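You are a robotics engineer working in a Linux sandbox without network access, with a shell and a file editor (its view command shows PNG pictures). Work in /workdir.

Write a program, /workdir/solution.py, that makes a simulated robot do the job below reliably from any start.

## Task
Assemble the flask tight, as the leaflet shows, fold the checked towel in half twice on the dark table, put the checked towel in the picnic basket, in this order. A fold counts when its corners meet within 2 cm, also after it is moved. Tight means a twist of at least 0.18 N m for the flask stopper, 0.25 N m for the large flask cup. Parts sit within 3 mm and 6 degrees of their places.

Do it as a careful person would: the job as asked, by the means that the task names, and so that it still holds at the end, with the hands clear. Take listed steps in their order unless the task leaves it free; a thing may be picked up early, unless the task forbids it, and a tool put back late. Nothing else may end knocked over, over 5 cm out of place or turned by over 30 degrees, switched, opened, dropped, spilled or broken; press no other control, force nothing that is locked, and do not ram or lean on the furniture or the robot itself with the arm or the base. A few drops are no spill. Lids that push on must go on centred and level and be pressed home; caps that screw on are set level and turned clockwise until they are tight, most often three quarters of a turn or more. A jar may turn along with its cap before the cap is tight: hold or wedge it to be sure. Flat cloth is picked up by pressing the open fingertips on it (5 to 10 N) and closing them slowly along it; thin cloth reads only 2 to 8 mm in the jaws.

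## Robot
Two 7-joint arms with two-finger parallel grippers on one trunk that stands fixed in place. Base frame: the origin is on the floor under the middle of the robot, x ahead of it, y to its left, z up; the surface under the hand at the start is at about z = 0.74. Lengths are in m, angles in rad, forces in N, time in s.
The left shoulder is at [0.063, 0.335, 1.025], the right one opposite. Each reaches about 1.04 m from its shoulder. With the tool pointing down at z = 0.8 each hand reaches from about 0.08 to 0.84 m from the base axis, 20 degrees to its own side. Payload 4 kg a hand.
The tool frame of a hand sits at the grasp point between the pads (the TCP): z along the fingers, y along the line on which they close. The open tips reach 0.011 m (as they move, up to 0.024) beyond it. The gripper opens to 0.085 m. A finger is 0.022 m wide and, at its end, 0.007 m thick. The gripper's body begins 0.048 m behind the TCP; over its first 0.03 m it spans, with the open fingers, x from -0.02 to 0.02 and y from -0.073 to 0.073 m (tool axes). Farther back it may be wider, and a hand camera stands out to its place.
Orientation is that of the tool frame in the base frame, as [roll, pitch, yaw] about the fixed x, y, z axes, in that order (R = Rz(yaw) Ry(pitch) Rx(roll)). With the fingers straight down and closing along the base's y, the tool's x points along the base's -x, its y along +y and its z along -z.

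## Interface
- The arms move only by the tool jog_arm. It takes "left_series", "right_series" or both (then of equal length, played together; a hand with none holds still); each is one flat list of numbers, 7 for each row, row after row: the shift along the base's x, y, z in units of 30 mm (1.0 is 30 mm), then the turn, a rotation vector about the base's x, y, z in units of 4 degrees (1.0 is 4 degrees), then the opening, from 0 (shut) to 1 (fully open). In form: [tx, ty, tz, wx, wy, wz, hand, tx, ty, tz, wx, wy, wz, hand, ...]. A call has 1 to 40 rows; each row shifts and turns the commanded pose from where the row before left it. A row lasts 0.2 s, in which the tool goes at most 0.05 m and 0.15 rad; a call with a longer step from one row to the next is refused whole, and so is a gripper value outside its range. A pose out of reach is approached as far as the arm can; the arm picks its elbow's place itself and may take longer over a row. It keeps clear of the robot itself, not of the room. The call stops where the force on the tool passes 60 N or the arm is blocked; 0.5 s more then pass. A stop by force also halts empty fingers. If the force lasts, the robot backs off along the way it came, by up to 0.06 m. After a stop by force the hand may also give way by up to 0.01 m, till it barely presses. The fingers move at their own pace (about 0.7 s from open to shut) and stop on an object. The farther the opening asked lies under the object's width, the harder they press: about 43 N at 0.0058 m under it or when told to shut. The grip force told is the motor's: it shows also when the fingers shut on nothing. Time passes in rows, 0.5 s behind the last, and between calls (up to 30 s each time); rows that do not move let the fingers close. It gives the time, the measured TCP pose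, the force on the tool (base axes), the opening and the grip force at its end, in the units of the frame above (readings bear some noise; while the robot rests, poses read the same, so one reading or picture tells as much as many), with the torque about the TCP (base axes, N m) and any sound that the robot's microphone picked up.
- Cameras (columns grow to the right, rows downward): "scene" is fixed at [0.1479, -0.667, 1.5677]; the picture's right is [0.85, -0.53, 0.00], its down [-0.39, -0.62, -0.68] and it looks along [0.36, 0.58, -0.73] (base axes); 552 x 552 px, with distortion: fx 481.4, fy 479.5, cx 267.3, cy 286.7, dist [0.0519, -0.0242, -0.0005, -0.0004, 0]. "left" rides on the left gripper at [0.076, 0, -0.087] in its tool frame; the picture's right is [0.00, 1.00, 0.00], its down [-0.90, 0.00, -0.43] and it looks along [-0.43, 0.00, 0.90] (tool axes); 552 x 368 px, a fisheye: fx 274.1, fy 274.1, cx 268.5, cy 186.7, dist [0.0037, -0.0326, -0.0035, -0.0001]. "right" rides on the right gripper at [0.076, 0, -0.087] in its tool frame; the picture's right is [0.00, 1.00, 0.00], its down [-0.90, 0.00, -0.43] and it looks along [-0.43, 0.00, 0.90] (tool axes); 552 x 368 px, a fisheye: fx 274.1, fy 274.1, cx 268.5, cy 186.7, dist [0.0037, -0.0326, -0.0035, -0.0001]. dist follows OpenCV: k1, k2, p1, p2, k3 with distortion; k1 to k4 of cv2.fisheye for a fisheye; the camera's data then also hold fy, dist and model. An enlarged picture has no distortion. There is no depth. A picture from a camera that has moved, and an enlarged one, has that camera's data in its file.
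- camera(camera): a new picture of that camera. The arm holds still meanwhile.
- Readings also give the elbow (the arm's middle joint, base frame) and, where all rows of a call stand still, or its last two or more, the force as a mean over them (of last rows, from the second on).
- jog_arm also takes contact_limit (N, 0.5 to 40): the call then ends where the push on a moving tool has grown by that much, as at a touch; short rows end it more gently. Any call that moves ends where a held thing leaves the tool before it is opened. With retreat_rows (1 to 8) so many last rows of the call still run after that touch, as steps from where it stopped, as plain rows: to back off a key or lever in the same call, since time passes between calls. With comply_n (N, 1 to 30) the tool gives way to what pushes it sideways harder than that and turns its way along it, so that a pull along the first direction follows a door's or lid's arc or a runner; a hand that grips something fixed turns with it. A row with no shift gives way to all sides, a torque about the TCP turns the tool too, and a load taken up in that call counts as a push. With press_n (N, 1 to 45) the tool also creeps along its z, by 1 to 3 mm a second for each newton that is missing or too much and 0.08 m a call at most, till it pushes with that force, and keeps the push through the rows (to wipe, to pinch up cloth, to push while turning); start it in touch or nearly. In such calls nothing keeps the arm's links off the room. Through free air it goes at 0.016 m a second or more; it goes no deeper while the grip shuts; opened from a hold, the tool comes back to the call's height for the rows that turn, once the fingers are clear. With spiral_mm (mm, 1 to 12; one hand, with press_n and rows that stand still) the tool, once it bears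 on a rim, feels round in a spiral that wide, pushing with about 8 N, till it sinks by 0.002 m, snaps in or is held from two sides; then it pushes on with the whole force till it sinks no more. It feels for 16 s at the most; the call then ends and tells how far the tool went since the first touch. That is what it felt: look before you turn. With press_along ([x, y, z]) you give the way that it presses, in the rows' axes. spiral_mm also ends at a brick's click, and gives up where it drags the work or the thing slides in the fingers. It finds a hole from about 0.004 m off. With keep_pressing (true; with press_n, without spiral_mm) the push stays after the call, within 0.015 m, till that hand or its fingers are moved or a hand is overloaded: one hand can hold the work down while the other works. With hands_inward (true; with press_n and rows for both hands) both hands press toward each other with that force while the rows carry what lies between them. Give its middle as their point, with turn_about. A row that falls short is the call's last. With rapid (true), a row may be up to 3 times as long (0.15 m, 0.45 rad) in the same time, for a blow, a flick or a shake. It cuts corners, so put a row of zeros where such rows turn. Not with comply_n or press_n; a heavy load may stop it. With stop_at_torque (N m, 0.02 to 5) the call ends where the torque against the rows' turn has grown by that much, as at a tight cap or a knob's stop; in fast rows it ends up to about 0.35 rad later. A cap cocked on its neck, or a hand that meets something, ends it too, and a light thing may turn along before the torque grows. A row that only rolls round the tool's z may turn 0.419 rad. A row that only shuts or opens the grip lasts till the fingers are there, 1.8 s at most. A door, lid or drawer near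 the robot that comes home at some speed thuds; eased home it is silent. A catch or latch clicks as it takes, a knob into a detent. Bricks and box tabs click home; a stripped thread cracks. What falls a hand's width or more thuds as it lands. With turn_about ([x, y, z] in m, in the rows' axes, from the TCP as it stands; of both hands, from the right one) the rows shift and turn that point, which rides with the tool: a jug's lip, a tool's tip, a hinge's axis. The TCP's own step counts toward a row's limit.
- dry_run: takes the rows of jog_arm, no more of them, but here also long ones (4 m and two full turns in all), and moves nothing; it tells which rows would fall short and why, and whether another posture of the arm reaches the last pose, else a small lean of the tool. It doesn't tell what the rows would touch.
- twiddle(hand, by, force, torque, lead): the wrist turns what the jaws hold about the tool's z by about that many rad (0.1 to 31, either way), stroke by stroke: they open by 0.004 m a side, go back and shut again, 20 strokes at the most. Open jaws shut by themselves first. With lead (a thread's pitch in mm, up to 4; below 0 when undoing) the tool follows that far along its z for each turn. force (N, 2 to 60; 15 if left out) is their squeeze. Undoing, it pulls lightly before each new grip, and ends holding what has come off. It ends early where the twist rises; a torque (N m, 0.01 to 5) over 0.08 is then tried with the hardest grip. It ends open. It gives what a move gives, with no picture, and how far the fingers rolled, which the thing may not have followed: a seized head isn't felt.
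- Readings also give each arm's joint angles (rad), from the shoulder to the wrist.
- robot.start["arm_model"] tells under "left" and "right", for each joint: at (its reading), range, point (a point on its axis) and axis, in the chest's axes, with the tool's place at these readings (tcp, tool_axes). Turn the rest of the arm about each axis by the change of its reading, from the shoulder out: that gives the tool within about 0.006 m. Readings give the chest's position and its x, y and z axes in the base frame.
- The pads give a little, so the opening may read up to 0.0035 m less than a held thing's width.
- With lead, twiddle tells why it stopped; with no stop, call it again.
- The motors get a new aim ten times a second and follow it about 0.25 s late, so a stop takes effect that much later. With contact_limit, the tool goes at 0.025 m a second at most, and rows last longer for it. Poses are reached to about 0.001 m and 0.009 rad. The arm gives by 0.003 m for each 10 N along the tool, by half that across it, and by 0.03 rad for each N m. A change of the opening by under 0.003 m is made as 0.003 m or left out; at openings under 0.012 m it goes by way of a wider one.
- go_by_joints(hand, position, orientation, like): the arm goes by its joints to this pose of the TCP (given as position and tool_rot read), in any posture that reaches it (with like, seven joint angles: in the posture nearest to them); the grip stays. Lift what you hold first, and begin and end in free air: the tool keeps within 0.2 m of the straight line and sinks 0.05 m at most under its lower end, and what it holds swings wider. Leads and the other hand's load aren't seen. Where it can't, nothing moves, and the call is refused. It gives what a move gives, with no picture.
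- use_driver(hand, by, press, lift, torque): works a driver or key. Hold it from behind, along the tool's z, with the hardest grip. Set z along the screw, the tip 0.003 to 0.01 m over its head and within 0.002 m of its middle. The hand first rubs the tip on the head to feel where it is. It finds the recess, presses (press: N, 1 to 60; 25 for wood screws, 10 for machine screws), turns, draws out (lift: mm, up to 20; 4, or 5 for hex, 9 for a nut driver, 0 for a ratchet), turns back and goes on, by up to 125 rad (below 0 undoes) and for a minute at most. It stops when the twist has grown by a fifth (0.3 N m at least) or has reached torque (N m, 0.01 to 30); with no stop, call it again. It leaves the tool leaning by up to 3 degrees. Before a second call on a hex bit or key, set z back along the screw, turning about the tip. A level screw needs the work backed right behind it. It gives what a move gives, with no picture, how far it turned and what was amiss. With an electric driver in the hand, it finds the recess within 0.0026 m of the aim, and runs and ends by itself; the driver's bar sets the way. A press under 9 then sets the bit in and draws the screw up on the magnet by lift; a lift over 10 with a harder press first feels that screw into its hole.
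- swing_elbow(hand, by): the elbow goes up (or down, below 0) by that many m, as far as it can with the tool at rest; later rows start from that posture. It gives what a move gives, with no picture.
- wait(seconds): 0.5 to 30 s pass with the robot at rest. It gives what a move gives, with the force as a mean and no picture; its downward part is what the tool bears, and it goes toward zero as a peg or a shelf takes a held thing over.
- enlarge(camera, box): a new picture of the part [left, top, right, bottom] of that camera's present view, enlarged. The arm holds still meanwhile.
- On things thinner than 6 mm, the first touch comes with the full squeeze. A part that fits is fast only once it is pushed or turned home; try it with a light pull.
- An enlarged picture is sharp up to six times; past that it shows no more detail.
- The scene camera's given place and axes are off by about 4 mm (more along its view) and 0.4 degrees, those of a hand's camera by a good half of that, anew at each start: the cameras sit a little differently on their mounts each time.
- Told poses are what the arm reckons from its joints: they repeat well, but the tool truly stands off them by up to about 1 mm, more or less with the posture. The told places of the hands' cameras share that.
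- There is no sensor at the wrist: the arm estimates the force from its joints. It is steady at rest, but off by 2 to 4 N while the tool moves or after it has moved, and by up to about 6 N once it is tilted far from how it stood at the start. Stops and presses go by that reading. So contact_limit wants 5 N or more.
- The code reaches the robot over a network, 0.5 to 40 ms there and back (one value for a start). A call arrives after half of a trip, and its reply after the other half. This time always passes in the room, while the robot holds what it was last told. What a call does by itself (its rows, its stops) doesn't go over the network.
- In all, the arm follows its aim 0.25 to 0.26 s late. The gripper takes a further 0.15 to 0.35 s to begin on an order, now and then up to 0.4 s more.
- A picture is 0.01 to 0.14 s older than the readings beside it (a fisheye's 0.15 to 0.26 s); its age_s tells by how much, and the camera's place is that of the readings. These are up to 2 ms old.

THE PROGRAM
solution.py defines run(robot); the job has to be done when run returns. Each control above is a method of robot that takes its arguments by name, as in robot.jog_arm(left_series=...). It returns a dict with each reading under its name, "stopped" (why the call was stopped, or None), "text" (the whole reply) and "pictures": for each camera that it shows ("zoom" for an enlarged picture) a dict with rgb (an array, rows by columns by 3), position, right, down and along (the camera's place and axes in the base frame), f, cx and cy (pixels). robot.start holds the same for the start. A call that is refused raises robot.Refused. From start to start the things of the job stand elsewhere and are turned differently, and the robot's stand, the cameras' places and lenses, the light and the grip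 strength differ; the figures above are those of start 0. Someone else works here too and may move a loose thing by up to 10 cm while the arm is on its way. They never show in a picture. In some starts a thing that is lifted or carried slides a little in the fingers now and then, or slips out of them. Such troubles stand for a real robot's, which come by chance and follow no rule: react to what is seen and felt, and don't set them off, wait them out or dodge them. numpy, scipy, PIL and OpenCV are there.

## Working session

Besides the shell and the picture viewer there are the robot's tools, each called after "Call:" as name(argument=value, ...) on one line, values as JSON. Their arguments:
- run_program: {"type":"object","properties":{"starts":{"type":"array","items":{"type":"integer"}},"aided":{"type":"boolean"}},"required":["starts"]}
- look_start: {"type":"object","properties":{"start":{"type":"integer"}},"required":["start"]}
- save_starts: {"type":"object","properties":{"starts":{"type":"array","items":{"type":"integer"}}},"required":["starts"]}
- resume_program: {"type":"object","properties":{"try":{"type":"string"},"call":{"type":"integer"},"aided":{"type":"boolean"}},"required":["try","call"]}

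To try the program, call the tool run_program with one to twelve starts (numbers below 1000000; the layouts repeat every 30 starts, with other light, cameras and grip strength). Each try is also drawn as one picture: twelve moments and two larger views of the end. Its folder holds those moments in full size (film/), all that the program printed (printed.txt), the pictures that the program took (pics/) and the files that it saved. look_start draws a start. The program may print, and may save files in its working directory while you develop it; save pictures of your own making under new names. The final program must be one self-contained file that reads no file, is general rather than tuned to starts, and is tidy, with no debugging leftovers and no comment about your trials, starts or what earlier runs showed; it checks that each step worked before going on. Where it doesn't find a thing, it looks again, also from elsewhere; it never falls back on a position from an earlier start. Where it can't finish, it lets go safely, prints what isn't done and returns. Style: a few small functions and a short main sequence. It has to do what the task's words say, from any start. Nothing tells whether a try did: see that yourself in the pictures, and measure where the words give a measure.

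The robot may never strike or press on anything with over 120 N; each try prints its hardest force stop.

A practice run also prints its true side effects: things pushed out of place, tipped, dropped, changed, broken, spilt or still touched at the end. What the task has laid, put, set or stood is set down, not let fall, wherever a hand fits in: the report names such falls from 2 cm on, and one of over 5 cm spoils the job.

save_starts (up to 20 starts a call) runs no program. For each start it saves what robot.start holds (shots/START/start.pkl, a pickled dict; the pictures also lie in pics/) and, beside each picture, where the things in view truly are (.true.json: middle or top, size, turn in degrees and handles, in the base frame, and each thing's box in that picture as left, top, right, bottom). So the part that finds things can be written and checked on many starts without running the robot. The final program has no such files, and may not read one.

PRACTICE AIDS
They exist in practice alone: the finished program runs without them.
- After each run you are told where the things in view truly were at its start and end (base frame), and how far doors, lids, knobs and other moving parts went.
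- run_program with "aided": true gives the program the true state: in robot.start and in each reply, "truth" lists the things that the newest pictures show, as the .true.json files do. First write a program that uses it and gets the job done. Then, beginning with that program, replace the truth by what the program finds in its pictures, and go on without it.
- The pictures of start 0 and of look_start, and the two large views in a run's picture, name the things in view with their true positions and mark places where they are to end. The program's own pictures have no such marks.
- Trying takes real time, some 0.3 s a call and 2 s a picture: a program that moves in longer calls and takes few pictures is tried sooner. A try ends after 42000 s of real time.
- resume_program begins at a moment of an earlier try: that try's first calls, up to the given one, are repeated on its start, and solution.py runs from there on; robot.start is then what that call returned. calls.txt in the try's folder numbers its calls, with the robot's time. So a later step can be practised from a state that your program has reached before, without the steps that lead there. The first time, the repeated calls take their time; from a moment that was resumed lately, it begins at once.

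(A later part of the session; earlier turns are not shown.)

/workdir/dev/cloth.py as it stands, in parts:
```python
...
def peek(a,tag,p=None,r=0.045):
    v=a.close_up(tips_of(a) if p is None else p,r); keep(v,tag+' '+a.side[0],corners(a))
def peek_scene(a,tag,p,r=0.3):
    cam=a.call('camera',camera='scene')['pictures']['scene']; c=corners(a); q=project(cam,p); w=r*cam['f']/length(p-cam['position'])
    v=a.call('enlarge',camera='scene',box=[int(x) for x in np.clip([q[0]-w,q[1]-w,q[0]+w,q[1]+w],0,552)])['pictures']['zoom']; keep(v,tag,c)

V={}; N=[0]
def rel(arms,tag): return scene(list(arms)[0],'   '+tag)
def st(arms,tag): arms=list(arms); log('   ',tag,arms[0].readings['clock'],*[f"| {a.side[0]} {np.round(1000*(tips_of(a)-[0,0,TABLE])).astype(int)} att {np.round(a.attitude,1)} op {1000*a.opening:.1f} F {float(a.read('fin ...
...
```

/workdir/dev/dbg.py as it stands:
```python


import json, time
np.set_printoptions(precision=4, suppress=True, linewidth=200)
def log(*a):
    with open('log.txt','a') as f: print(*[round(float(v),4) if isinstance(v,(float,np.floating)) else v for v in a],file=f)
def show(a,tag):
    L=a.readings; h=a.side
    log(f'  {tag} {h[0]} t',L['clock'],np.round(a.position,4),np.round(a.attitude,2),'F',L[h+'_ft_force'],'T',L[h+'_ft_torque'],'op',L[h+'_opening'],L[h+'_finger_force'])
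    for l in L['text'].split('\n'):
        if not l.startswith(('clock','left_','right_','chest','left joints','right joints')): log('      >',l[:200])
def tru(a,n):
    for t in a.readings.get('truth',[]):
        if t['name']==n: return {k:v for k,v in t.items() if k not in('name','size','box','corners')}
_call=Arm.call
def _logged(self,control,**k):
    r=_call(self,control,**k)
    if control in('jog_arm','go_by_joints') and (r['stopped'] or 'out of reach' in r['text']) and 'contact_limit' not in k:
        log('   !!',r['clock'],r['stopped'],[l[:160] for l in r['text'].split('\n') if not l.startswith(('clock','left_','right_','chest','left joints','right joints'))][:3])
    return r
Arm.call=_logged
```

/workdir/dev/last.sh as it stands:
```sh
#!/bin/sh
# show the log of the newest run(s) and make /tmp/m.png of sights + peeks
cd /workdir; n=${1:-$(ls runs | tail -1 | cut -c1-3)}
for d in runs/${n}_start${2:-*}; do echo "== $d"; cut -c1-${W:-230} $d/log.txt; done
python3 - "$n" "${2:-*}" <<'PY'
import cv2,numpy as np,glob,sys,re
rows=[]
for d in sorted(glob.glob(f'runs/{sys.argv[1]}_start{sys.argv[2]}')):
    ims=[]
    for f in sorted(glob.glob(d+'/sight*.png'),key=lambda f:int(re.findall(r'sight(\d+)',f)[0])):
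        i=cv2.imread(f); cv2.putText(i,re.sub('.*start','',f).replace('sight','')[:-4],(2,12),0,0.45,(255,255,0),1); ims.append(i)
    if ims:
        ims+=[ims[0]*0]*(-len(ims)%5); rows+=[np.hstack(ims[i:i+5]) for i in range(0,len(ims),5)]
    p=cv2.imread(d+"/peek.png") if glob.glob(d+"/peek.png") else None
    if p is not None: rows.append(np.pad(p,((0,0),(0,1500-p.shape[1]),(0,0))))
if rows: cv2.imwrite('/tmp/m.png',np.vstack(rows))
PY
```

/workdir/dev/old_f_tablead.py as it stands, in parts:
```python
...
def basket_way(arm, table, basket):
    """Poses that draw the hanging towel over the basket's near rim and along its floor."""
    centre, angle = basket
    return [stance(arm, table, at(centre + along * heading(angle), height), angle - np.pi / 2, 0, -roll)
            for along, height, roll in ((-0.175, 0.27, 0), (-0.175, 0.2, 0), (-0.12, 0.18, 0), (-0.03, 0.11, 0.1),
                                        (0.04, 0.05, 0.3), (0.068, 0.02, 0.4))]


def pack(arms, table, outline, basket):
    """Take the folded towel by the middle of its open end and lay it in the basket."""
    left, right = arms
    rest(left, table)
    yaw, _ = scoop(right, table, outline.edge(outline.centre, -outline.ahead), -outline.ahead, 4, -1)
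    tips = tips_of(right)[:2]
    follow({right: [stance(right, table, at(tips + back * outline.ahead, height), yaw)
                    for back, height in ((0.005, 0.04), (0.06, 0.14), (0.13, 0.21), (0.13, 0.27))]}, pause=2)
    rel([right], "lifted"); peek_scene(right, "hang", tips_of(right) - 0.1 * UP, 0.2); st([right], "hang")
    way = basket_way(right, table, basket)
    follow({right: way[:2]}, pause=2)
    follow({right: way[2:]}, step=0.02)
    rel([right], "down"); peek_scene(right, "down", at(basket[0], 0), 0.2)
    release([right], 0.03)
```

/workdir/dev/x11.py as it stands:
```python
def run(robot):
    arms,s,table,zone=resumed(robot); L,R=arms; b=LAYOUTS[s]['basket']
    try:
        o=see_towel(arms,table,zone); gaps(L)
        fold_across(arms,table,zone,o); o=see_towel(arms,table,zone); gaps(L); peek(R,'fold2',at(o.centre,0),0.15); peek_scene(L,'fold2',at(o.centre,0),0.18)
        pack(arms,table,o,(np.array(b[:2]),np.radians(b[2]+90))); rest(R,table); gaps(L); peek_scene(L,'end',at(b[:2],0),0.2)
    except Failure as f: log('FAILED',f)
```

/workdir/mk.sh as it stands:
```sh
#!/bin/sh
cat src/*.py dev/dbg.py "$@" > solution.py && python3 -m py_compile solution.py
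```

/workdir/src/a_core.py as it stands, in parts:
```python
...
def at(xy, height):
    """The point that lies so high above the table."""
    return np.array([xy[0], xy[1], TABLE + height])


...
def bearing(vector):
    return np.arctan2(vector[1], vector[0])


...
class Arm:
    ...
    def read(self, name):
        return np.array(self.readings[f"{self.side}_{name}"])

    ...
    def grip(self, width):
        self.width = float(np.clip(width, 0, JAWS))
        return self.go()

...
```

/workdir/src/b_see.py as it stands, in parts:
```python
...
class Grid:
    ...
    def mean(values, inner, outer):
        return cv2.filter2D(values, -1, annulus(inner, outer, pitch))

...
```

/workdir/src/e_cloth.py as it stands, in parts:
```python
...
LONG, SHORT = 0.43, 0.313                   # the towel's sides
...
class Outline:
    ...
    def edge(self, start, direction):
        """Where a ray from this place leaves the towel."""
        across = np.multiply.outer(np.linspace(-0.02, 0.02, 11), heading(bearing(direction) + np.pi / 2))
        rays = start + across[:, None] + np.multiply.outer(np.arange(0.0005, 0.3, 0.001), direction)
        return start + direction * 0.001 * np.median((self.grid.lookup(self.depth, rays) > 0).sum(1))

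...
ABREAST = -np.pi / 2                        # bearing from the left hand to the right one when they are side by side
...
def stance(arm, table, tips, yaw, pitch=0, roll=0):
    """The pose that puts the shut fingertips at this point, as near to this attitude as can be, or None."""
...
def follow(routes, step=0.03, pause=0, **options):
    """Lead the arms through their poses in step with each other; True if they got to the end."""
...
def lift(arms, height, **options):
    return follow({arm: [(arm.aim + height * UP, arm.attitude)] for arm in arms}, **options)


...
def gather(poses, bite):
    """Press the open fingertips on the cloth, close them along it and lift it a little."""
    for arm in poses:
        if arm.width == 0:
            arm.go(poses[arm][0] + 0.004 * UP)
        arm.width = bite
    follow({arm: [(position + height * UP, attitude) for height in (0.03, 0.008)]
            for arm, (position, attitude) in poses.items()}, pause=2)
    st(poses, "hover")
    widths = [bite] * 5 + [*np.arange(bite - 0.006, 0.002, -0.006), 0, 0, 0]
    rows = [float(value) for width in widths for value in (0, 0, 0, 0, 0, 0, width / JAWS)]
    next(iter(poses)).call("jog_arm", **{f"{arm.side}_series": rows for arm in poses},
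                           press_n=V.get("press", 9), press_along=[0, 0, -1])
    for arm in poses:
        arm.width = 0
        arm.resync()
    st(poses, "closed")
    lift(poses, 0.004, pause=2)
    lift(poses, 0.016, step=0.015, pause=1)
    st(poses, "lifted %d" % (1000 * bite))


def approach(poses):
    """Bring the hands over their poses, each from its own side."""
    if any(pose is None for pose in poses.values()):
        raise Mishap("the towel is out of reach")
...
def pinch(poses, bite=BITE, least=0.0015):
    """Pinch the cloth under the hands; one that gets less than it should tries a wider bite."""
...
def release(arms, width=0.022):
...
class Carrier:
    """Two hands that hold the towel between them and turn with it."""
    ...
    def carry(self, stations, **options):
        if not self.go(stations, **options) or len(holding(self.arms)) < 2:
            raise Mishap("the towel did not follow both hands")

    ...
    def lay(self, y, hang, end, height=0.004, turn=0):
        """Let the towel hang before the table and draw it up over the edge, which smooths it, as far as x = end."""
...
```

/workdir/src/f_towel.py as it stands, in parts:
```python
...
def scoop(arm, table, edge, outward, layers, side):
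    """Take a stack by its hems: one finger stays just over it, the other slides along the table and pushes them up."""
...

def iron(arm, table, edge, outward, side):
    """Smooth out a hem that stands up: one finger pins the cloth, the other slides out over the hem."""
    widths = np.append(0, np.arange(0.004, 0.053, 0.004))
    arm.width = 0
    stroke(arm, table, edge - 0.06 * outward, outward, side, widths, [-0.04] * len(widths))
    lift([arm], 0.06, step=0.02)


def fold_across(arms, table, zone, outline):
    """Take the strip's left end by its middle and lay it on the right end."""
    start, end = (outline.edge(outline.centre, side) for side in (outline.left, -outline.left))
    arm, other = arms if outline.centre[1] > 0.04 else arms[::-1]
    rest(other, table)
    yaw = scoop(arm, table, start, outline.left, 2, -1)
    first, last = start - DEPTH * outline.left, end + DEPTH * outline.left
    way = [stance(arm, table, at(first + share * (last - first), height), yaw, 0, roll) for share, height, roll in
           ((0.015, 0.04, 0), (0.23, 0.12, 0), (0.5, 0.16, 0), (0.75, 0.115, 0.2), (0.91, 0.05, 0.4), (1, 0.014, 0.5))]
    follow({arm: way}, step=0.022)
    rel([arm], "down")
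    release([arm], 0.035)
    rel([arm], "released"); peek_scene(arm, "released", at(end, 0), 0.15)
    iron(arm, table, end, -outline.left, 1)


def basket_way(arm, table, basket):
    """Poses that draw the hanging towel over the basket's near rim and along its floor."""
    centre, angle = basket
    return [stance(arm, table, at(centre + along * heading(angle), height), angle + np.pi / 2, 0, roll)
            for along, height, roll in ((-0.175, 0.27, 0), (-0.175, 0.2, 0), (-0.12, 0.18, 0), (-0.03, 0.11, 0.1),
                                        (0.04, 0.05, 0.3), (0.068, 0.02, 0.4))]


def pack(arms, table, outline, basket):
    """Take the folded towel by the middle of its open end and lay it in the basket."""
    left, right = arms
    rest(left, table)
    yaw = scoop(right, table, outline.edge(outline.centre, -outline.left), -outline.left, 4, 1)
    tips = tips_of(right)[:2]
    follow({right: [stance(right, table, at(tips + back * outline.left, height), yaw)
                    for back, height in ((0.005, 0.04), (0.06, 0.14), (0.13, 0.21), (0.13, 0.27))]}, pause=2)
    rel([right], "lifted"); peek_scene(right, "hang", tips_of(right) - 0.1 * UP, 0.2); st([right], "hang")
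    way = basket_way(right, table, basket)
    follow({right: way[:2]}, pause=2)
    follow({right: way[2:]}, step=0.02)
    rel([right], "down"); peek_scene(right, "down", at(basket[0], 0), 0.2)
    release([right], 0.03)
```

```bash
cd /workdir && cat src/d_flask.py; cat dev/x3.py; cat dev/layouts.py | head -c 1500
```

```text
# ---------------------------------------------------------------- finding and carrying parts

Load = namedtuple("Load", "part hang")      # hang: the TCP's height above the part's foot
LEANS = (0, 0.2, 0.35, 0.5, 0.65)           # pitches that take a hand beyond its upright reach


def lens_over(point, attitude, distance=0.187):
    """Where the TCP stands when the hand camera is straight above this point."""
    return point + distance * UP - tool_axes(attitude) @ LENS


def measure(arm, thing):
    """The exact middle of a thing's top face, seen from above, or None if it isn't about there."""
    part, top = thing.part, at(thing.xy, thing.part.height)
    picture = arm.close_up(top, part.rim + 0.016)
    centre, contrast = fit_rims(picture, top, rims_of(part), 0.009)
    face = sample(picture, (centre + max((part.hole + part.rim) / 2, part.rim - 0.003) * SPOKES)[None])
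    unlike = np.percentile(stray(tones(face, arm.wood), part), 80)
    log("measure", part.name, part.height, (centre - top)[:2], "c", contrast / len(rims_of(part)), "u", unlike, np.median(tones(face, arm.wood)[0], 0))
    if contrast < 0.25 * len(rims_of(part)) or unlike > 0.6:
        return None
    return (centre - arm.axes @ arm.lens_error)[:2]


def look_around(arm, table, thing, spread):
    """Likely places of a thing, from three new pictures around where it was."""
    views = []
    for sideways in (-spread, 0, spread):
        target = at(thing.xy + [0, sideways], 0)
        attitude = np.array([bearing(target - arm.shoulder), 0.2, 0])
        travel(arm, table, draw_in(arm, lens_over(target, attitude, 0.44), attitude), attitude, pause=3)
        views.append(arm.picture())
    return candidates(thing.part, views, lambda xy: table.holds(xy) & (table.apart(xy, [thing.part.name]) > 0.03))


def locate(arm, table, name):
    """Look straight down on a thing and note where it stands; search for it if it isn't there."""
    last = table.things[name]
    for spread in (0, 0.08, 0.25, 0.45):
        for xy in look_around(arm, table, last, spread)[:2] if spread else [last.xy]:
            table.things[name] = thing = last._replace(xy=xy)
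            top = at(xy, thing.part.height)
            room, attitude = best_attitude(arm, table, lambda pose: [lens_over(top, pose)], arm.width, LEANS)
            if room > 0:
                travel(arm, table, lens_over(top, attitude), attitude, pause=3)
                xy = measure(arm, thing)
                if xy is not None:
                    table.things[name] = thing._replace(xy=xy)
                    return xy
        table.things[name] = last
    raise Failure(f"the {name} is nowhere to be seen")


def calibrate(arm, table):
    """Find the hand camera's sideways error by looking at the flask from three sides."""
    top = at(locate(arm, table, FLASK.name), FLASK.height)
    equations, sightings = [], []
    for turn in (-1.4, 0, 1.4):
        attitude = np.array([bearing(top - arm.shoulder) + turn, 0, 0])
        travel(arm, table, lens_over(top, attitude), attitude, pause=3)
        sightings.append(measure(arm, table.things[FLASK.name]))
        equations.append(np.hstack([np.eye(2), arm.axes[:2, :2]]))
    if any(sighting is None for sighting in sightings):
        raise Mishap("the flask went out of sight")
    solution, residue = np.linalg.lstsq(np.vstack(equations), np.hstack(sightings), rcond=None)[:2]
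    log("calibrate", solution, np.sqrt(residue))
    if residue[0] > 0.001 ** 2:
        raise Mishap("the sightings of the flask disagree")
    arm.lens_error += np.append(solution[2:], 0)


def grasp_point(thing, attitude):
    """Where the TCP stands to hold a thing by its top."""
    part = thing.part
    tips = at(thing.xy, max(part.height - part.hold, 0.002 + 0.011 * np.sin(attitude[1])))
    return tips - tip_reach(2 * part.waist) * tool_axes(attitude)[:, 2]


def open_width(part):
    return min(2 * part.waist + 0.022, JAWS)


def grasp_attitude(arm, table, thing, pitches=(0,)):
    """The best attitude in which the arm can take or leave a thing, or None."""
    def poses_of(attitude):
        return [grasp_point(thing, attitude) + lift * UP for lift in (0, 0.05)]

    room, attitude = best_attitude(arm, table, poses_of, open_width(thing.part), pitches, [thing.part.name])
    return attitude if room > 0.004 else None


def holds(arm):
    return abs(arm.opening - 2 * arm.load.part.waist) < 0.004


def pick(arm, table, name, attitude):
    """Take a thing that was just located, and lift it off the table."""
    thing = table.things[name]
    grasp = grasp_point(thing, attitude)
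    arm.width = open_width(thing.part)
    travel(arm, table, grasp + (thing.part.hold + 0.012) * UP, attitude)
    if not arm.go(grasp + 0.001 * UP, contact_limit=9):
        raise Mishap(f"the fingers met something beside the {name}")
    arm.settle(grasp, attitude)
    arm.grip(2 * thing.part.waist - 0.007)
    arm.load = Load(thing.part, grasp[2] - TABLE)
    show(arm, "picked " + name)
    if not holds(arm):
        raise Mishap(f"the fingers missed the {name}")


def let_go(arm):
    """Open the fingers and draw them up off the load."""
    part, arm.load = arm.load.part, None
    arm.grip(min(2 * part.waist + 0.016, JAWS))
    arm.go(arm.aim + (part.hold + 0.01) * UP)


def put_down(arm, table, spots):
    """Stand the load on the first of these places that the arm can get to."""
    part, hang = arm.load
    for xy in spots:
        attitude = grasp_attitude(arm, table, Thing(xy, part), [arm.attitude[1]])
        if attitude is not None:
            stand = grasp_point(Thing(xy, part), attitude)
            travel(arm, table, stand + 0.025 * UP, attitude)
            arm.go(stand - 0.003 * UP, contact_limit=6)
            table.things[part.name] = Thing(xy, part)
            return let_go(arm)
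    raise Failure(f"there is no room for the {part.name}")


def move(arms, table, name, spots):
    """Carry a thing to one of these places, with the first arm that can take it."""
    for arm, other in (arms, arms[::-1]):
        if grasp_attitude(arm, table, table.things[name], LEANS) is not None:
            rest(other, table)
            locate(arm, table, name)
            attitude = grasp_attitude(arm, table, table.things[name], LEANS)
            if attitude is None:
                raise Mishap(f"the {name} got out of reach")
            pick(arm, table, name, attitude)
            del table.things[name]
            return put_down(arm, table, spots)
    raise Failure(f"neither hand can take the {name}")


def recover(arms, table):
    """After a mishap: stand a held part on the table, and get the hands clear."""
    for arm in arms:
        if arm.load and holds(arm):
            table.things.pop(arm.load.part.name, None)
            put_down(arm, table, table.spots(arm.load.part.name, arm.aim[:2], 0.11))
        elif arm.load:
            table.things[arm.load.part.name] = Thing(arm.position[:2], arm.load.part)
            let_go(arm)


def persist(arms, table, step, *arguments):
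    """Do a step, starting it anew after each mishap."""
    for _ in range(5):
        try:
            return step(arms, table, *arguments)
        except Mishap as mishap:
            print(f"{mishap}; trying again")
            log("MISHAP", mishap); show(arms[0], "mishap"); show(arms[1], "mishap")
            recover(arms, table)
    raise Failure(f"{step.__name__} kept going wrong")


# ---------------------------------------------------------------- assembling the flask

def workable(arms, table, xy):
    """Whether the first arm can build on a flask here while the second holds it from the side."""
    builder, holder = (length(xy - arm.shoulder[:2]) for arm in arms)
    return ((0.36 < builder) & (builder < 0.6) & (0.73 < holder) & (holder < 0.97)
            & (table.grid.lookup(table.to_tall, xy) > 0.15) & (xy[..., 0] > table.front + 0.035))


def work_spots(arms, table):
    spots = table.spots(FLASK.name, table.things[FLASK.name].xy, 0.12)
    return spots[workable(arms, table, spots)]


def share_roles(arms, table):
    """(builder, holder): the arm that can take more of the parts builds."""
    def merit(pair):
        within = sum(grasp_attitude(pair[0], table, table.things[part.name]) is not None for part in PARTS)
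        return len(work_spots(pair, table)) > 0, within

    return max((arms, arms[::-1]), key=merit)


def set_up(arms, table):
    """Stand the flask where both arms can work on it, and calibrate the builder's camera there."""
    xy = table.things[FLASK.name].xy
    if not workable(arms, table, xy) or table.apart(xy, [FLASK.name]) < 0.1:
        move(arms, table, FLASK.name, work_spots(arms, table))
    rest(arms[1], table)
    calibrate(arms[0], table)


def in_hand(arm):
    """Where the top of the load sits in the fingers, as the hand camera sees it."""
    part, hang = arm.load
    arm.go(pause=1)
    top = arm.position + arm.axes[:, 2] * (hang - part.height)
    centre, contrast = fit_rims(arm.close_up(top, part.rim + 0.012), top, rims_of(part), 0.009)
    log("in hand", arm.axes.T @ (centre - top), contrast, arm.opening)
    return arm.axes.T @ (centre - top)


def take(arms, table, part):
    """The builder takes a part with its fingers upright, once it stands where that can be done."""
    builder = arms[0]
    if grasp_attitude(builder, table, table.things[part.name]) is None:
        spots = table.spots(part.name, table.things[FLASK.name].xy, 0.12)
        move(arms, table, part.name,
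             (xy for xy in spots if grasp_attitude(builder, table, Thing(xy, part)) is not None))
    rest(arms[1], table)
    locate(builder, table, part.name)
    attitude = grasp_attitude(builder, table, table.things[part.name])
    if attitude is None:
        raise Mishap(f"the {part.name} got out of reach")
    pick(builder, table, part.name, attitude)
    del table.things[part.name]


def lower_onto(arm, xy, depth):
    """Lower the TCP over the flask, feeling for the way in if need be; True if it bears at that height."""
    for spiral in (0, 3):
        if spiral:
            arm.go(pause=2, press_n=8, spiral_mm=spiral)
            show(arm, "spiral")
            xy = arm.position[:2]
        touched = not arm.go(at(xy, depth - 0.006), contact_limit=7)
        show(arm, "down"); log("over seat", arm.position[2] - TABLE - depth)
        if arm.position[2] - TABLE < depth + 0.003:
            return touched
    return False


def hold_flask(holder, table, xy):
    """Take the flask by its sleeve from the side and press it to the table; returns the way back."""
    def approach(turn):
        attitude = np.array([bearing(xy - holder.shoulder[:2]) + turn, 1.35, 0])
        back = -np.append(heading(attitude[0]), 0)
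        return [(at(xy, height) + out * back, attitude) for out, height in ((0.2, 0.37), (0.1, 0.115), (0, 0.092))]

    ways = [way for way in map(approach, (0, 0.15, -0.15, 0.3, -0.3)) if all(holder.reaches(*pose) for pose in way)]
    if not ways:
        raise Failure("the second hand cannot reach the flask")
    way = max(ways, key=lambda way: min(hand_room(table, way, JAWS, but=[FLASK.name]), 0.015))
    holder.grip(JAWS)
    holder.swing(*way[0])
    holder.go(*way[1])
    holder.settle(*way[2])
    holder.grip(0)
    holder.go(pause=3, press_n=16, press_along=[0, 0, -1], keep_pressing=True)
    show(holder, "holding")
    return way[::-1]


def release_flask(holder, way):
    holder.go(holder.position + 0.0003 * UP)
    holder.grip(JAWS)
    for pose in way[1:]:
        holder.go(*pose)
    holder.swing(*rest_pose(holder))


def tighten(arm, part):
    """Screw the held part down till the twist rises, then firm it; True if it is tight at its seat."""
    start = arm.position[2]
    reply = arm.call("twiddle", hand=arm.side, by=24, force=20, torque=0.33, lead=3)
    arm.resync()
    show(arm, "twiddle"); log("sank", start - arm.position[2], tru(arm, part.name))
    arm.width = arm.opening
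    arm.go(attitude=[bearing(arm.aim - arm.shoulder) + 0.5, *arm.attitude[1:]])
    arm.grip(0)
    poses = arm.line(attitude=arm.attitude - [0.6, 0, 0], count=20)
    firm = not play({arm: poses}, stop_at_torque=0.33)
    show(arm, "firm")
    return firm or "twist at the wrist rose" in reply["text"]


def mount(arms, table, part):
    """Take a part and seat it on the flask."""
    builder, holder = arms
    take(arms, table, part)
    hang, gripped = builder.load.hang, in_hand(builder)
    xy = locate(builder, table, FLASK.name)
    flask = table.things[FLASK.name].part
    attitude = np.array([bearing(xy - builder.shoulder[:2]), 0, 0])
    travel(builder, table, at(xy, flask.height + hang + 0.025), attitude)
    builder.settle(at(xy, flask.height + hang + 0.004), attitude)
    if length(in_hand(builder) - gripped) > 0.0015 or not holds(builder):
        raise Mishap(f"the {part.name} slid in the fingers")
    if not lower_onto(builder, xy, max(part.seat + part.thread + hang, flask.height - PALM)):
        builder.go(at(builder.aim, flask.height + hang + 0.02))
        raise Mishap(f"the {part.name} did not go on")
    if part is not SLEEVE:
        builder.go(pause=3, press_n=10)
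        show(builder, "press")
    tight = True
    if part.thread:
        way = hold_flask(holder, table, builder.position[:2])
        tight = tighten(builder, part)
    let_go(builder)
    builder.go(at(builder.aim, max(flask.height, part.seat + part.height) + 0.04))
    if part.thread:
        release_flask(holder, way)
    if not tight:
        raise Failure(f"the {part.name} did not get tight")
    if part.seat + part.height > flask.height:
        crown = part._replace(name=FLASK.name, radius=FLASK.radius, height=part.seat + part.height)
        table.things[FLASK.name] = Thing(builder.position[:2], crown)


def assemble(arms, table, views):
    for part in (FLASK, *PARTS):
        places = candidates(part, views, table.holds)
        if not places:
            raise Failure(f"the {part.name} is nowhere to be seen")
        table.things[part.name] = Thing(places[0], part)
        table.wipe(places[0], part.radius)
    log({name: thing.xy for name, thing in table.things.items()})
    arms = share_roles(arms, table)
    log("builder", arms[0].side)
    persist(arms, table, set_up)
    for part in PARTS:
        persist(arms, table, mount, part)
        log("mounted", part.name, arms[0].read("joint angles"))
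    return arms

def run(robot):
    R=dict(robot.start); arms=(Arm(robot,'left',R),Arm(robot,'right',R))
    try:
        views=survey(arms); table=Table(views)
        arms=assemble(arms,table,views)
        locate(arms[0],table,FLASK.name)
        rest(arms[0],table); robot.camera(camera='scene')
    except Failure as f:
        print('FAILED',f); log('FAILED',f); show(arms[0],'end'); show(arms[1],'end')
LAYOUTS= {0: {'table': [0.63, 0.46], 'basket': [0.552, -0.383, -97.0], 'leaf': [0.81, -0.06], 'parts': {'tea flask': [0.455, 0.419], 'cork sleeve': [0.827, 0.21], 'grip band': [0.553, 0.471], 'shoulder ring': [0.58, 0.103], 'leaf infuser': [0.772, 0.399], 'stopper seal': [0.671, 0.438], 'small flask cup': [0.574, 0.295], 'flask stopper': [0.437, 0.157], 'large flask cup': [0.476, 0.258]}}, 1: {'table': [0.53, 0.16], 'basket': [0.5, -0.69, -90.0], 'leaf': [0.714, -0.353], 'parts': {'tea flask': [0.44, 0.211], 'cork sleeve': [0.559, 0.097], 'grip band': [0.665, 0.183], 'shoulder ring': [0.39, 0.114], 'leaf infuser': [0.386, -0.065], 'stopper seal': [0.5, -0.141], 'small flask cup': [0.373, -0.194], 'flask stopper': [0.64, -0.054], 'large flask cup': [0.544, -0.048]}}, 2: {'table': [0.58, 0.41], 'basket': [0.512, -0.433, -93.0], 'leaf': [0.757, -0.14], 'parts': {'tea flask': [0.514, 0.281], 'cork sleeve': [0.651, 0.192], 'grip band': [0.392, 0.292], 'shoulder ring': [0.513, 0.378], 'leaf infuser': [0.707, 0.432], 'stopper seal': [0.559, 0.093], 'small flask cup': [0.542, 0.171], 'flask stopper': [0.611, 0.275], 'large flask cup': [0.635, 0.383]}}, 3: {'table': [0.53, 0.46], 'basket': [0.468, -0.342, -86.0], 'leaf': [0.714, -0.074], 'parts': {'tea flask': [0.535, 0.273], 'cork sleeve': [0.649, 0.305], 'grip band': [0.628, 0.193], 'shoulder ring': [0.503, 0.511], 'leaf infuser':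 [0.59, 0.445], 'stopper seal': [0.469, 0.398], 'small flask cup': [0.37, 0.303], 'flask stopper': [0.52
```

```bash
cd /workdir && cp src/f_towel.py dev/old_f_flip2.py && python3 - <<'PY'
import re
s=open('src/f_towel.py').read()
a=s.index('def iron('); b=s.index('def basket_way(')
new='''def fold_across(arms, table, zone, outline):
    """Lift the strip by its short middle line, turn it in the air and lay it with its corners toward the robot."""
    far, near = arms
    ahead, pitches, yaw = outline.ahead, (-0.1, 0.35), bearing(outline.ahead)
    middle = np.mean([outline.edge(outline.centre + 0.04 * ahead, end) for end in (outline.left, -outline.left)], 0)
    fold, hems = outline.edge(middle, ahead) - 0.014 * ahead, outline.edge(middle, -ahead)
    poses = {far: stance(far, table, at(fold, 0), yaw, pitches[0]),
             near: stance(near, table, at(hems - 0.02 * ahead, 0.03), yaw, pitches[1])}
    approach(poses)
    pinch({far: poses[far]}, 0.046, 0.003)
    follow({far: [stance(far, table, at(fold, V.get("raise", 0.1)), yaw, pitches[0])]}, step=0.02)
    near.width = 0.07
    follow({near: [stance(near, table, at(hems + inset * ahead, height), yaw, pitches[1])
                   for inset, height in ((0.02, 0.075), (0.036, V.get("low", 0.024)))]}, step=0.02, pause=1)
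    peek(near, "astride", r=0.07); rel(arms, "astride")
    near.grip(0)
    peek(near, "F2", r=0.07); st(arms, "clamped"); rel(arms, "clamped")
    carrier = Carrier(arms, table, pitches)
    carrier.carry([(carrier.middle, LONG / 2 + 0.01, axis) for axis in (carrier.axis, ABREAST)], step=0.025)
    rel(arms, "turned"); st(arms, "turned"); peek_scene(near, "turned", at(carrier.middle, 0.12), 0.2)
    carrier.lay(zone.y, LONG / 2, table.front + 0.225, 0.008)
    release(arms)


'''
s=s[:a]+new+s[b:]
s=s.replace("angle + np.pi / 2, 0, roll)\n            for along","angle - np.pi / 2, 0, -roll)\n            for along")
s=s.replace("yaw = scoop(right, table, outline.edge(outline.centre, -outline.left), -outline.left, 4, 1)","yaw = scoop(right, table, outline.edge(outline.centre, -outline.ahead), -outline.ahead, 4, -1)")
s=s.replace("tips + back * outline.left","tips + back * outline.ahead")
open('src/f_towel.py','w').write(s)
PY
./mk.sh dev/layouts.py dev/cloth.py dev/x11.py
```

```text
(no output)
```

Call:
resume_program(try="034_start2", call=160, aided=true)

```text
start 2: the program ran to its end; ended at 341 s after 24 calls; force stops 0; side effects: picnic towel is still touched; picture: runs/049_start2/film.png
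truly, at the start (base frame, m): tea flask middle [0.514, 0.281, 0.821], turned 170.0 degrees; cork sleeve middle [0.651, 0.192, 0.77], turned -117.0 degrees; grip band middle [0.392, 0.292, 0.749], turned -10.0 degrees; shoulder ring middle [0.513, 0.378, 0.745], turned 99.0 degrees; leaf infuser middle [0.707, 0.432, 0.765], turned 135.0 degrees; stopper seal middle [0.559, 0.093, 0.746], turned -3.0 degrees; small flask cup middle [0.542, 0.171, 0.764], turned -117.0 degrees; flask stopper middle [0.611, 0.275, 0.751], turned -125.0 degrees; large flask cup middle [0.635, 0.383, 0.771], turned -4.0 degrees; checked towel middle [0.547, -0.132, 0.762], its own corners [[0.534, -0.098, 0.741], [0.655, -0.196, 0.772], [0.568, -0.145, 0.798], [0.458, -0.041, 0.741]], 23% lying open; dark table top [0.58, 0.41, 0.74], turned -90.0 degrees; picnic basket top [0.512, -0.433, 0.745], turned -93.0 degrees; flask leaflet middle [0.757, -0.14, 0.883], turned -89.0 degrees
truly, at the end (base frame, m): tea flask middle [0.74, 0.37, 0.821], turned -130.0 degrees; cork sleeve middle [0.74, 0.15, 0.77], turned -49.0 degrees; grip band middle [0.759, 0.219, 0.749], turned -113.0 degrees; shoulder ring middle [0.75, 0.49, 0.745], turned 176.0 degrees; leaf infuser middle [0.707, 0.432, 0.765], turned 135.0 degrees; stopper seal middle [0.6, 0.489, 0.746], turned 108.0 degrees; small flask cup middle [0.641, 0.419, 0.764], turned -66.0 degrees; flask stopper middle [0.67, 0.49, 0.752], turned -14.0 degrees; large flask cup middle [0.759, 0.29, 0.771], turned 82.0 degrees; checked towel middle [0.483, -0.037, 0.892], its own corners [[0.479, -0.084, 0.803], [0.498, -0.092, 0.812], [0.487, -0.079, 0.795], [0.477, -0.07, 0.798]], 8% lying open; dark table top [0.58, 0.41, 0.74],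 turned -90.0 degrees; picnic basket top [0.512, -0.433, 0.745], turned -93.0 degrees; flask leaflet middle [0.757, -0.14, 0.883], turned -89.0 degrees; picnic basket middle [0.512, -0.433, 0.767], turned -93.0 degrees
```

```bash
cd /workdir && dev/last.sh
```

```text
== runs/049_start2
SIGHT 0 size [159. 436.] area 0.495 miss [18, 9, 13, 2] t 313.0 real 14 [[406,212,1],[402,-215,15],[407,-225,1],[404,210,1]] open 0.5 
RESULT t 313.0 real 16 [[406,212,1],[402,-215,15],[407,-225,1],[404,210,1]] open 0.5 
   max gap xy 437 xyz 437 pairs [3, 18, 427, 435]
    hover 318.1 | l [542  -1  13] att [ 0.  -0.1 -0. ] op 46.5 F 0 Fz -0.3
    closed 327.9 | l [544  -2   3] att [ 0.  -0.1 -0. ] op 5.7 F 6 Fz 10.3
    lifted 46 330.9 | l [541   0  15] att [ 0.  -0.1 -0. ] op 5.1 F 4 Fz -0.4
   astride t 334.1 real 97 [[433,171,1],[434,-164,15],[440,-174,1],[430,168,1]] open 0.38 
    clamped 336.1 | l [539   2  93] att [ 0.  -0.1 -0. ] op 5.1 F 5 Fz -0.4 | r [436  -1  28] att [ 0.   0.3 -0. ] op 4.5 F 28 Fz 0.9
   clamped t 336.1 real 108 [[429,159,1],[432,-157,15],[438,-167,1],[427,156,1]] open 0.35 
   !! 341.0 stopped in row 20 (left hand): the held thing left the tool; the commanded pose is now the measured one ['stopped in row 20 (left hand): the held thing left the tool; the commanded pose is now the measured one']
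FAILED the towel did not follow both hands
```

View /tmp/m.png

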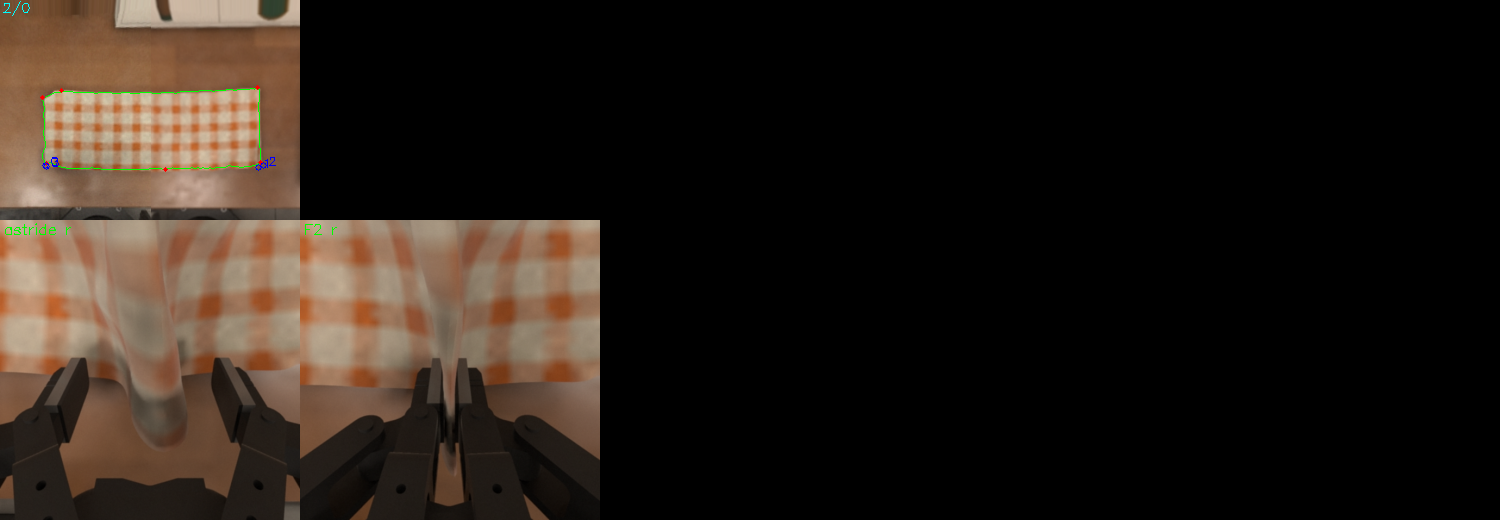

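```bash
cd /workdir && grep -h "lifted [0-9]" runs/0[234]*/log.txt | python3 -c "
import sys,re
for l in sys.stdin:
    b=re.findall(r'lifted (\d+)',l)[0]
    print(' '.join(f'{b}:{o}/{f}' for o,f in re.findall(r'op ([\d.]+) F (\d+)',l)),end='; ')
"; echo; grep -h -A1 "closed" runs/04[0-9]*/log.txt | cut -c1-120 | head -30; grep -n "" runs/049_start2/calls.txt | tail -14 | cut -c1-260
```

```text
296:2.1/28 296:1.5/20; 310:2.1/11 310:2.1/28; 322:2.7/21 322:2.7/22; 336:0.9/0 336:0.0/23; 350:2.7/28 350:3.9/5; 365:2.4/28 365:2.7/28; 289:2.1/26 289:0.0/12; 290:2.4/22 290:2.4/26; 290:2.1/23 290:2.4/28; 312:2.4/22 312:2.1/28; 284:2.4/27 284:2.4/27; 308:2.4/8; 290:2.1/24 290:2.1/22; 324:0.0/23 324:3.6/28; 289:2.1/26 289:2.4/26; 319:0.0/22 319:0.0/21; 342:0.0/22 342:0.0/22; 289:2.4/28 289:2.4/26; 310:2.4/28 310:1.5/28; 334:3.3/28; 299:0.0/6 299:2.4/19; 352:0.0/11 352:2.4/28; 397:3.6/27 397:2.4/28; 455:0.0/0 455:1.5/10; 502:3.3/24 502:9.3/24; 288:2.4/28 288:2.7/21; 309:2.4/28 309:2.4/26; 324:2.7/12 324:2.7/28; 346:2.4/28 346:9.6/26; 361:2.4/12 361:7.5/19; 382:2.4/28 382:7.2/9; 291:0.0/23 291:2.4/26; 41:2.4/28 41:2.4/27; 46:2.4/28 46:3.6/28; 56:3.6/20; 46:2.4/28; 51:4.5/8; 46:3.3/28; 56:7.5/9; 46:3.3/28; 46:4.8/4; 60:5.1/28; 50:2.7/28; 55:3.6/24; 46:2.1/28; 51:2.1/28; 57:6.9/16; 46:3.3/28; 50:4.5/29; 46:4.5/6; 50:3.9/28; 46:3.3/28; 46:5.1/4; 
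    closed 324.1 | l [544  -2   3] att [ 0.  -0.1 -0. ] op 3.6 F 28 Fz 9.3
    lifted 46 326.4 | l [541  -1  17] att [ 0.  -0.1 -0. ] op 3.3 F 28 Fz -1.5
--
    closed 333.7 | r [423   0   5] att [0.  0.4 0. ] op 4.8 F 28 Fz 9.0
    lifted 50 335.9 | r [421  -2  20] att [0.  0.4 0. ] op 4.5 F 29 Fz -0.7
--
    closed 326.1 | l [544  -1   3] att [ 0.  -0.1 -0. ] op 4.8 F 6 Fz 9.4
    lifted 46 328.3 | l [541   0  16] att [ 0.  -0.1 -0. ] op 4.5 F 6 Fz -2.2
--
    closed 341.4 | r [422   0   6] att [0.  0.4 0. ] op 6.0 F 4 Fz 8.6
    lifted 50 344.1 | r [421  -3  21] att [0.  0.4 0. ] op 3.9 F 28 Fz -0.8
--
    closed 323.5 | l [544  -3   3] att [ 0.  -0.1 -0. ] op 3.6 F 28 Fz 9.3
    lifted 46 325.7 | l [541  -1  16] att [ 0.  -0.1 -0. ] op 3.3 F 28 Fz -1.1
--
    closed 327.9 | l [544  -2   3] att [ 0.  -0.1 -0. ] op 5.7 F 6 Fz 10.3
    lifted 46 330.9 | l [541   0  15] att [ 0.  -0.1 -0. ] op 5.1 F 4 Fz -0.4
171:171 313.4 s camera
172:172 316.8 s jog_arm
173:173 318.1 s jog_arm
174:174 327.9 s jog_arm
175:175 329.1 s jog_arm
176:176 330.9 s jog_arm
177:177 332.2 s jog_arm
178:178 334.1 s jog_arm
179:179 334.1 s enlarge
180:180 334.1 s camera
181:181 336.1 s jog_arm
182:182 336.1 s enlarge
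183:183 336.1 s camera
184:184 341.0 s jog_arm
```

```bash
cd /workdir && python3 - <<'PY'
s=open('src/e_cloth.py').read()
s=s.replace('''    lift(poses, 0.004, pause=2)
''','''    lift(poses, 0.004, pause=2)
    for arm in poses:
        if arm.read("finger_force") < 20:       # stalled against the table's friction: give the order anew
            st([arm], "weak")
            arm.grip(0.0035)
            st([arm], "eased")
            arm.grip(0)
''')
open('src/e_cloth.py','w').write(s)
PY
./mk.sh dev/layouts.py dev/cloth.py dev/x11.py
```

```text
(no output)
```

Call:
resume_program(try="034_start2", call=160, aided=true)

```text
start 2: the program ran to its end; ended at 402 s after 66 calls; force stops 0; side effects: none; picture: runs/050_start2/film.png
truly, at the start (base frame, m): tea flask middle [0.514, 0.281, 0.821], turned 170.0 degrees; cork sleeve middle [0.651, 0.192, 0.77], turned -117.0 degrees; grip band middle [0.392, 0.292, 0.749], turned -10.0 degrees; shoulder ring middle [0.513, 0.378, 0.745], turned 99.0 degrees; leaf infuser middle [0.707, 0.432, 0.765], turned 135.0 degrees; stopper seal middle [0.559, 0.093, 0.746], turned -3.0 degrees; small flask cup middle [0.542, 0.171, 0.764], turned -117.0 degrees; flask stopper middle [0.611, 0.275, 0.751], turned -125.0 degrees; large flask cup middle [0.635, 0.383, 0.771], turned -4.0 degrees; checked towel middle [0.547, -0.132, 0.762], its own corners [[0.534, -0.098, 0.741], [0.655, -0.196, 0.772], [0.568, -0.145, 0.798], [0.458, -0.041, 0.741]], 23% lying open; dark table top [0.58, 0.41, 0.74], turned -90.0 degrees; picnic basket top [0.512, -0.433, 0.745], turned -93.0 degrees; flask leaflet middle [0.757, -0.14, 0.883], turned -89.0 degrees
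truly, at the end (base frame, m): tea flask middle [0.74, 0.37, 0.821], turned -130.0 degrees; cork sleeve middle [0.74, 0.15, 0.77], turned -49.0 degrees; grip band middle [0.759, 0.219, 0.749], turned -113.0 degrees; shoulder ring middle [0.75, 0.49, 0.745], turned 176.0 degrees; leaf infuser middle [0.707, 0.432, 0.765], turned 135.0 degrees; stopper seal middle [0.6, 0.489, 0.746], turned 108.0 degrees; small flask cup middle [0.641, 0.419, 0.764], turned -66.0 degrees; flask stopper middle [0.67, 0.49, 0.752], turned -14.0 degrees; large flask cup middle [0.759, 0.29, 0.771], turned 82.0 degrees; checked towel middle [0.459, -0.362, 0.764], its own corners [[0.617, -0.37, 0.746], [0.373, -0.275, 0.741], [0.341, -0.281, 0.749], [0.612, -0.367, 0.746]], 28% lying open; dark table top [0.58, 0.41, 0.74], turned -90.0 degrees; picnic basket top [0.513, -0.433, 0.745], turned -93.0 degrees; picnic basket middle [0.513, -0.433, 0.767], turned -93.0 degrees; yellow vented lid middle [0.415, 0.59, 0.75], turned -90.0 degrees; airlock bell middle [0.51, 0.6, 0.755], turned -90.0 degrees; red airlock middle [0.63, 0.543, 0.778], turned -90.0 degrees
```

```bash
cd /workdir && dev/last.sh
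```

```text
== runs/050_start2
SIGHT 0 size [159. 438.] area 0.495 miss [18, 10, 14, 3] t 313.0 real 19 [[406,212,1],[402,-215,15],[407,-225,1],[404,210,1]] open 0.5 
RESULT t 313.0 real 20 [[406,212,1],[402,-215,15],[407,-225,1],[404,210,1]] open 0.5 
   max gap xy 437 xyz 437 pairs [3, 18, 427, 435]
    hover 317.0 | l [541  -1  12] att [ 0.  -0.1 -0. ] op 46.5 F 0 Fz -0.2
    closed 326.9 | l [543  -1   3] att [ 0.  -0.1  0. ] op 5.7 F 4 Fz 10.5
    lifted 46 329.6 | l [541   0  16] att [ 0.  -0.1  0. ] op 3.3 F 28 Fz -2.4
   astride t 332.9 real 122 [[432,168,1],[432,-163,15],[438,-173,1],[430,165,1]] open 0.37 
    clamped 334.4 | l [539   1  94] att [ 0.  -0.1 -0. ] op 3.3 F 28 Fz -0.8 | r [434  -2  28] att [ 0.   0.3 -0. ] op 4.5 F 28 Fz 0.3
   clamped t 334.4 real 130 [[429,157,1],[423,-141,15],[426,-149,1],[427,154,1]] open 0.35 
   turned t 339.0 real 165 [[504,-105,72],[541,-66,82],[513,-92,63],[514,-106,72]] open 0.09 
    turned 339.0 | l [484  56 222] att [ 1.6 -0.1 -0. ] op 3.3 F 28 Fz 3.0 | r [485 -58 228] att [ 1.6  0.3 -0. ] op 4.5 F 27 Fz -3.8
   laid t 344.2 real 209 [[403,-126,1],[448,-54,1],[394,-92,3],[401,-124,1]] open 0.22 
SIGHT 1 size [221. 165.] area 0.245 miss [12, 14, 14, 5] t 355.7 real 235 [[401,-126,1],[448,-54,1],[392,-92,3],[399,-124,1]] open 0.26 
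RESULT t 355.7 real 236 [[401,-126,1],[448,-54,1],[392,-92,3],[399,-124,1]] open 0.26 
   max gap xy 86 xyz 86 pairs [3, 68, 86, 33]
    stroked 376.2 | r [420 -36   4] att [ 1.8 -0.  -0.3] op 12.3 F 26 Fz 5.4
   stroked t 376.2 real 279 [[396,-108,1],[452,-53,1],[407,-81,1],[395,-105,1]] open 0.23 
   lifted t 380.1 real 303 [[515,-66,266],[441,-46,1],[457,-79,9],[514,-64,261]] open 0.19 
    hang 380.1 | r [548  -8 267] att [ 1.8 -0.  -0. ] op 12.0 F 26 Fz -0.1
   down t 390.8 real 364 [[618,-382,6],[373,-275,2],[341,-280,12],[614,-378,6]] open 0.26 
RESULT t 401.8 real 382 [[617,-370,6],[373,-275,1],[341,-281,9],[612,-367,6]] open 0.28 
   max gap xy 290 xyz 290 pairs [6, 34, 262, 284]
```

View /tmp/m.png

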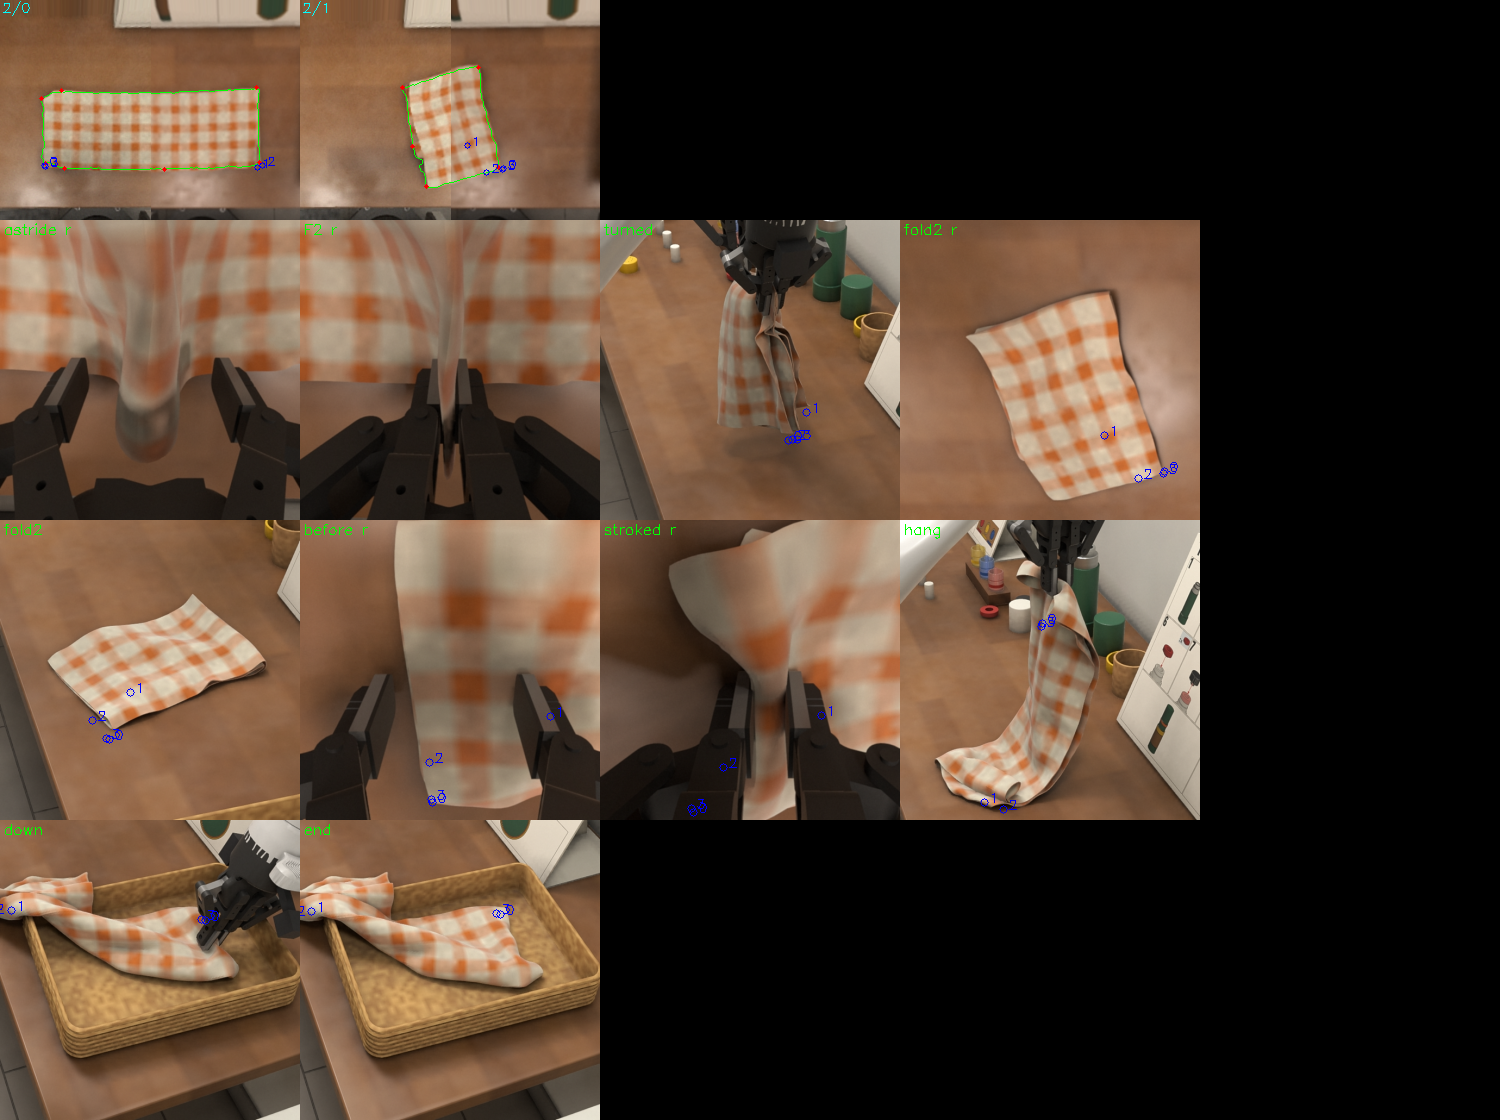

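```bash
cd /workdir && python3 - <<'PY'
s=open('src/f_towel.py').read()
s=s.replace('''    follow({far: [stance(far, table, at(fold, V.get("raise", 0.1)), yaw, pitches[0])]}, step=0.02)
''','''    follow({far: [stance(far, table, at(fold + out * ahead, height), yaw, pitches[0])
                  for out, height in ((0, 0.1), (0.018, 0.035))]}, step=0.02)
''')
s=s.replace('''((0.02, 0.075), (0.036, V.get("low", 0.024)))''','''((0.02, 0.075), (0.038, V.get("low", 0.024)))''')
s=s.replace('''peek(near, "astride", r=0.07); rel(arms, "astride")''','''peek(near, "astride", r=0.07); rel(arms, "astride"); peek_scene(near, "astride", at(middle, 0.03), 0.14)''')
s=s.replace('''(carrier.axis, ABREAST)], step=0.025)''','''(carrier.axis, ABREAST)], step=0.025, pause=4)''')
open('src/f_towel.py','w').write(s)
PY
./mk.sh dev/layouts.py dev/cloth.py dev/x11.py
```

```text
(no output)
```

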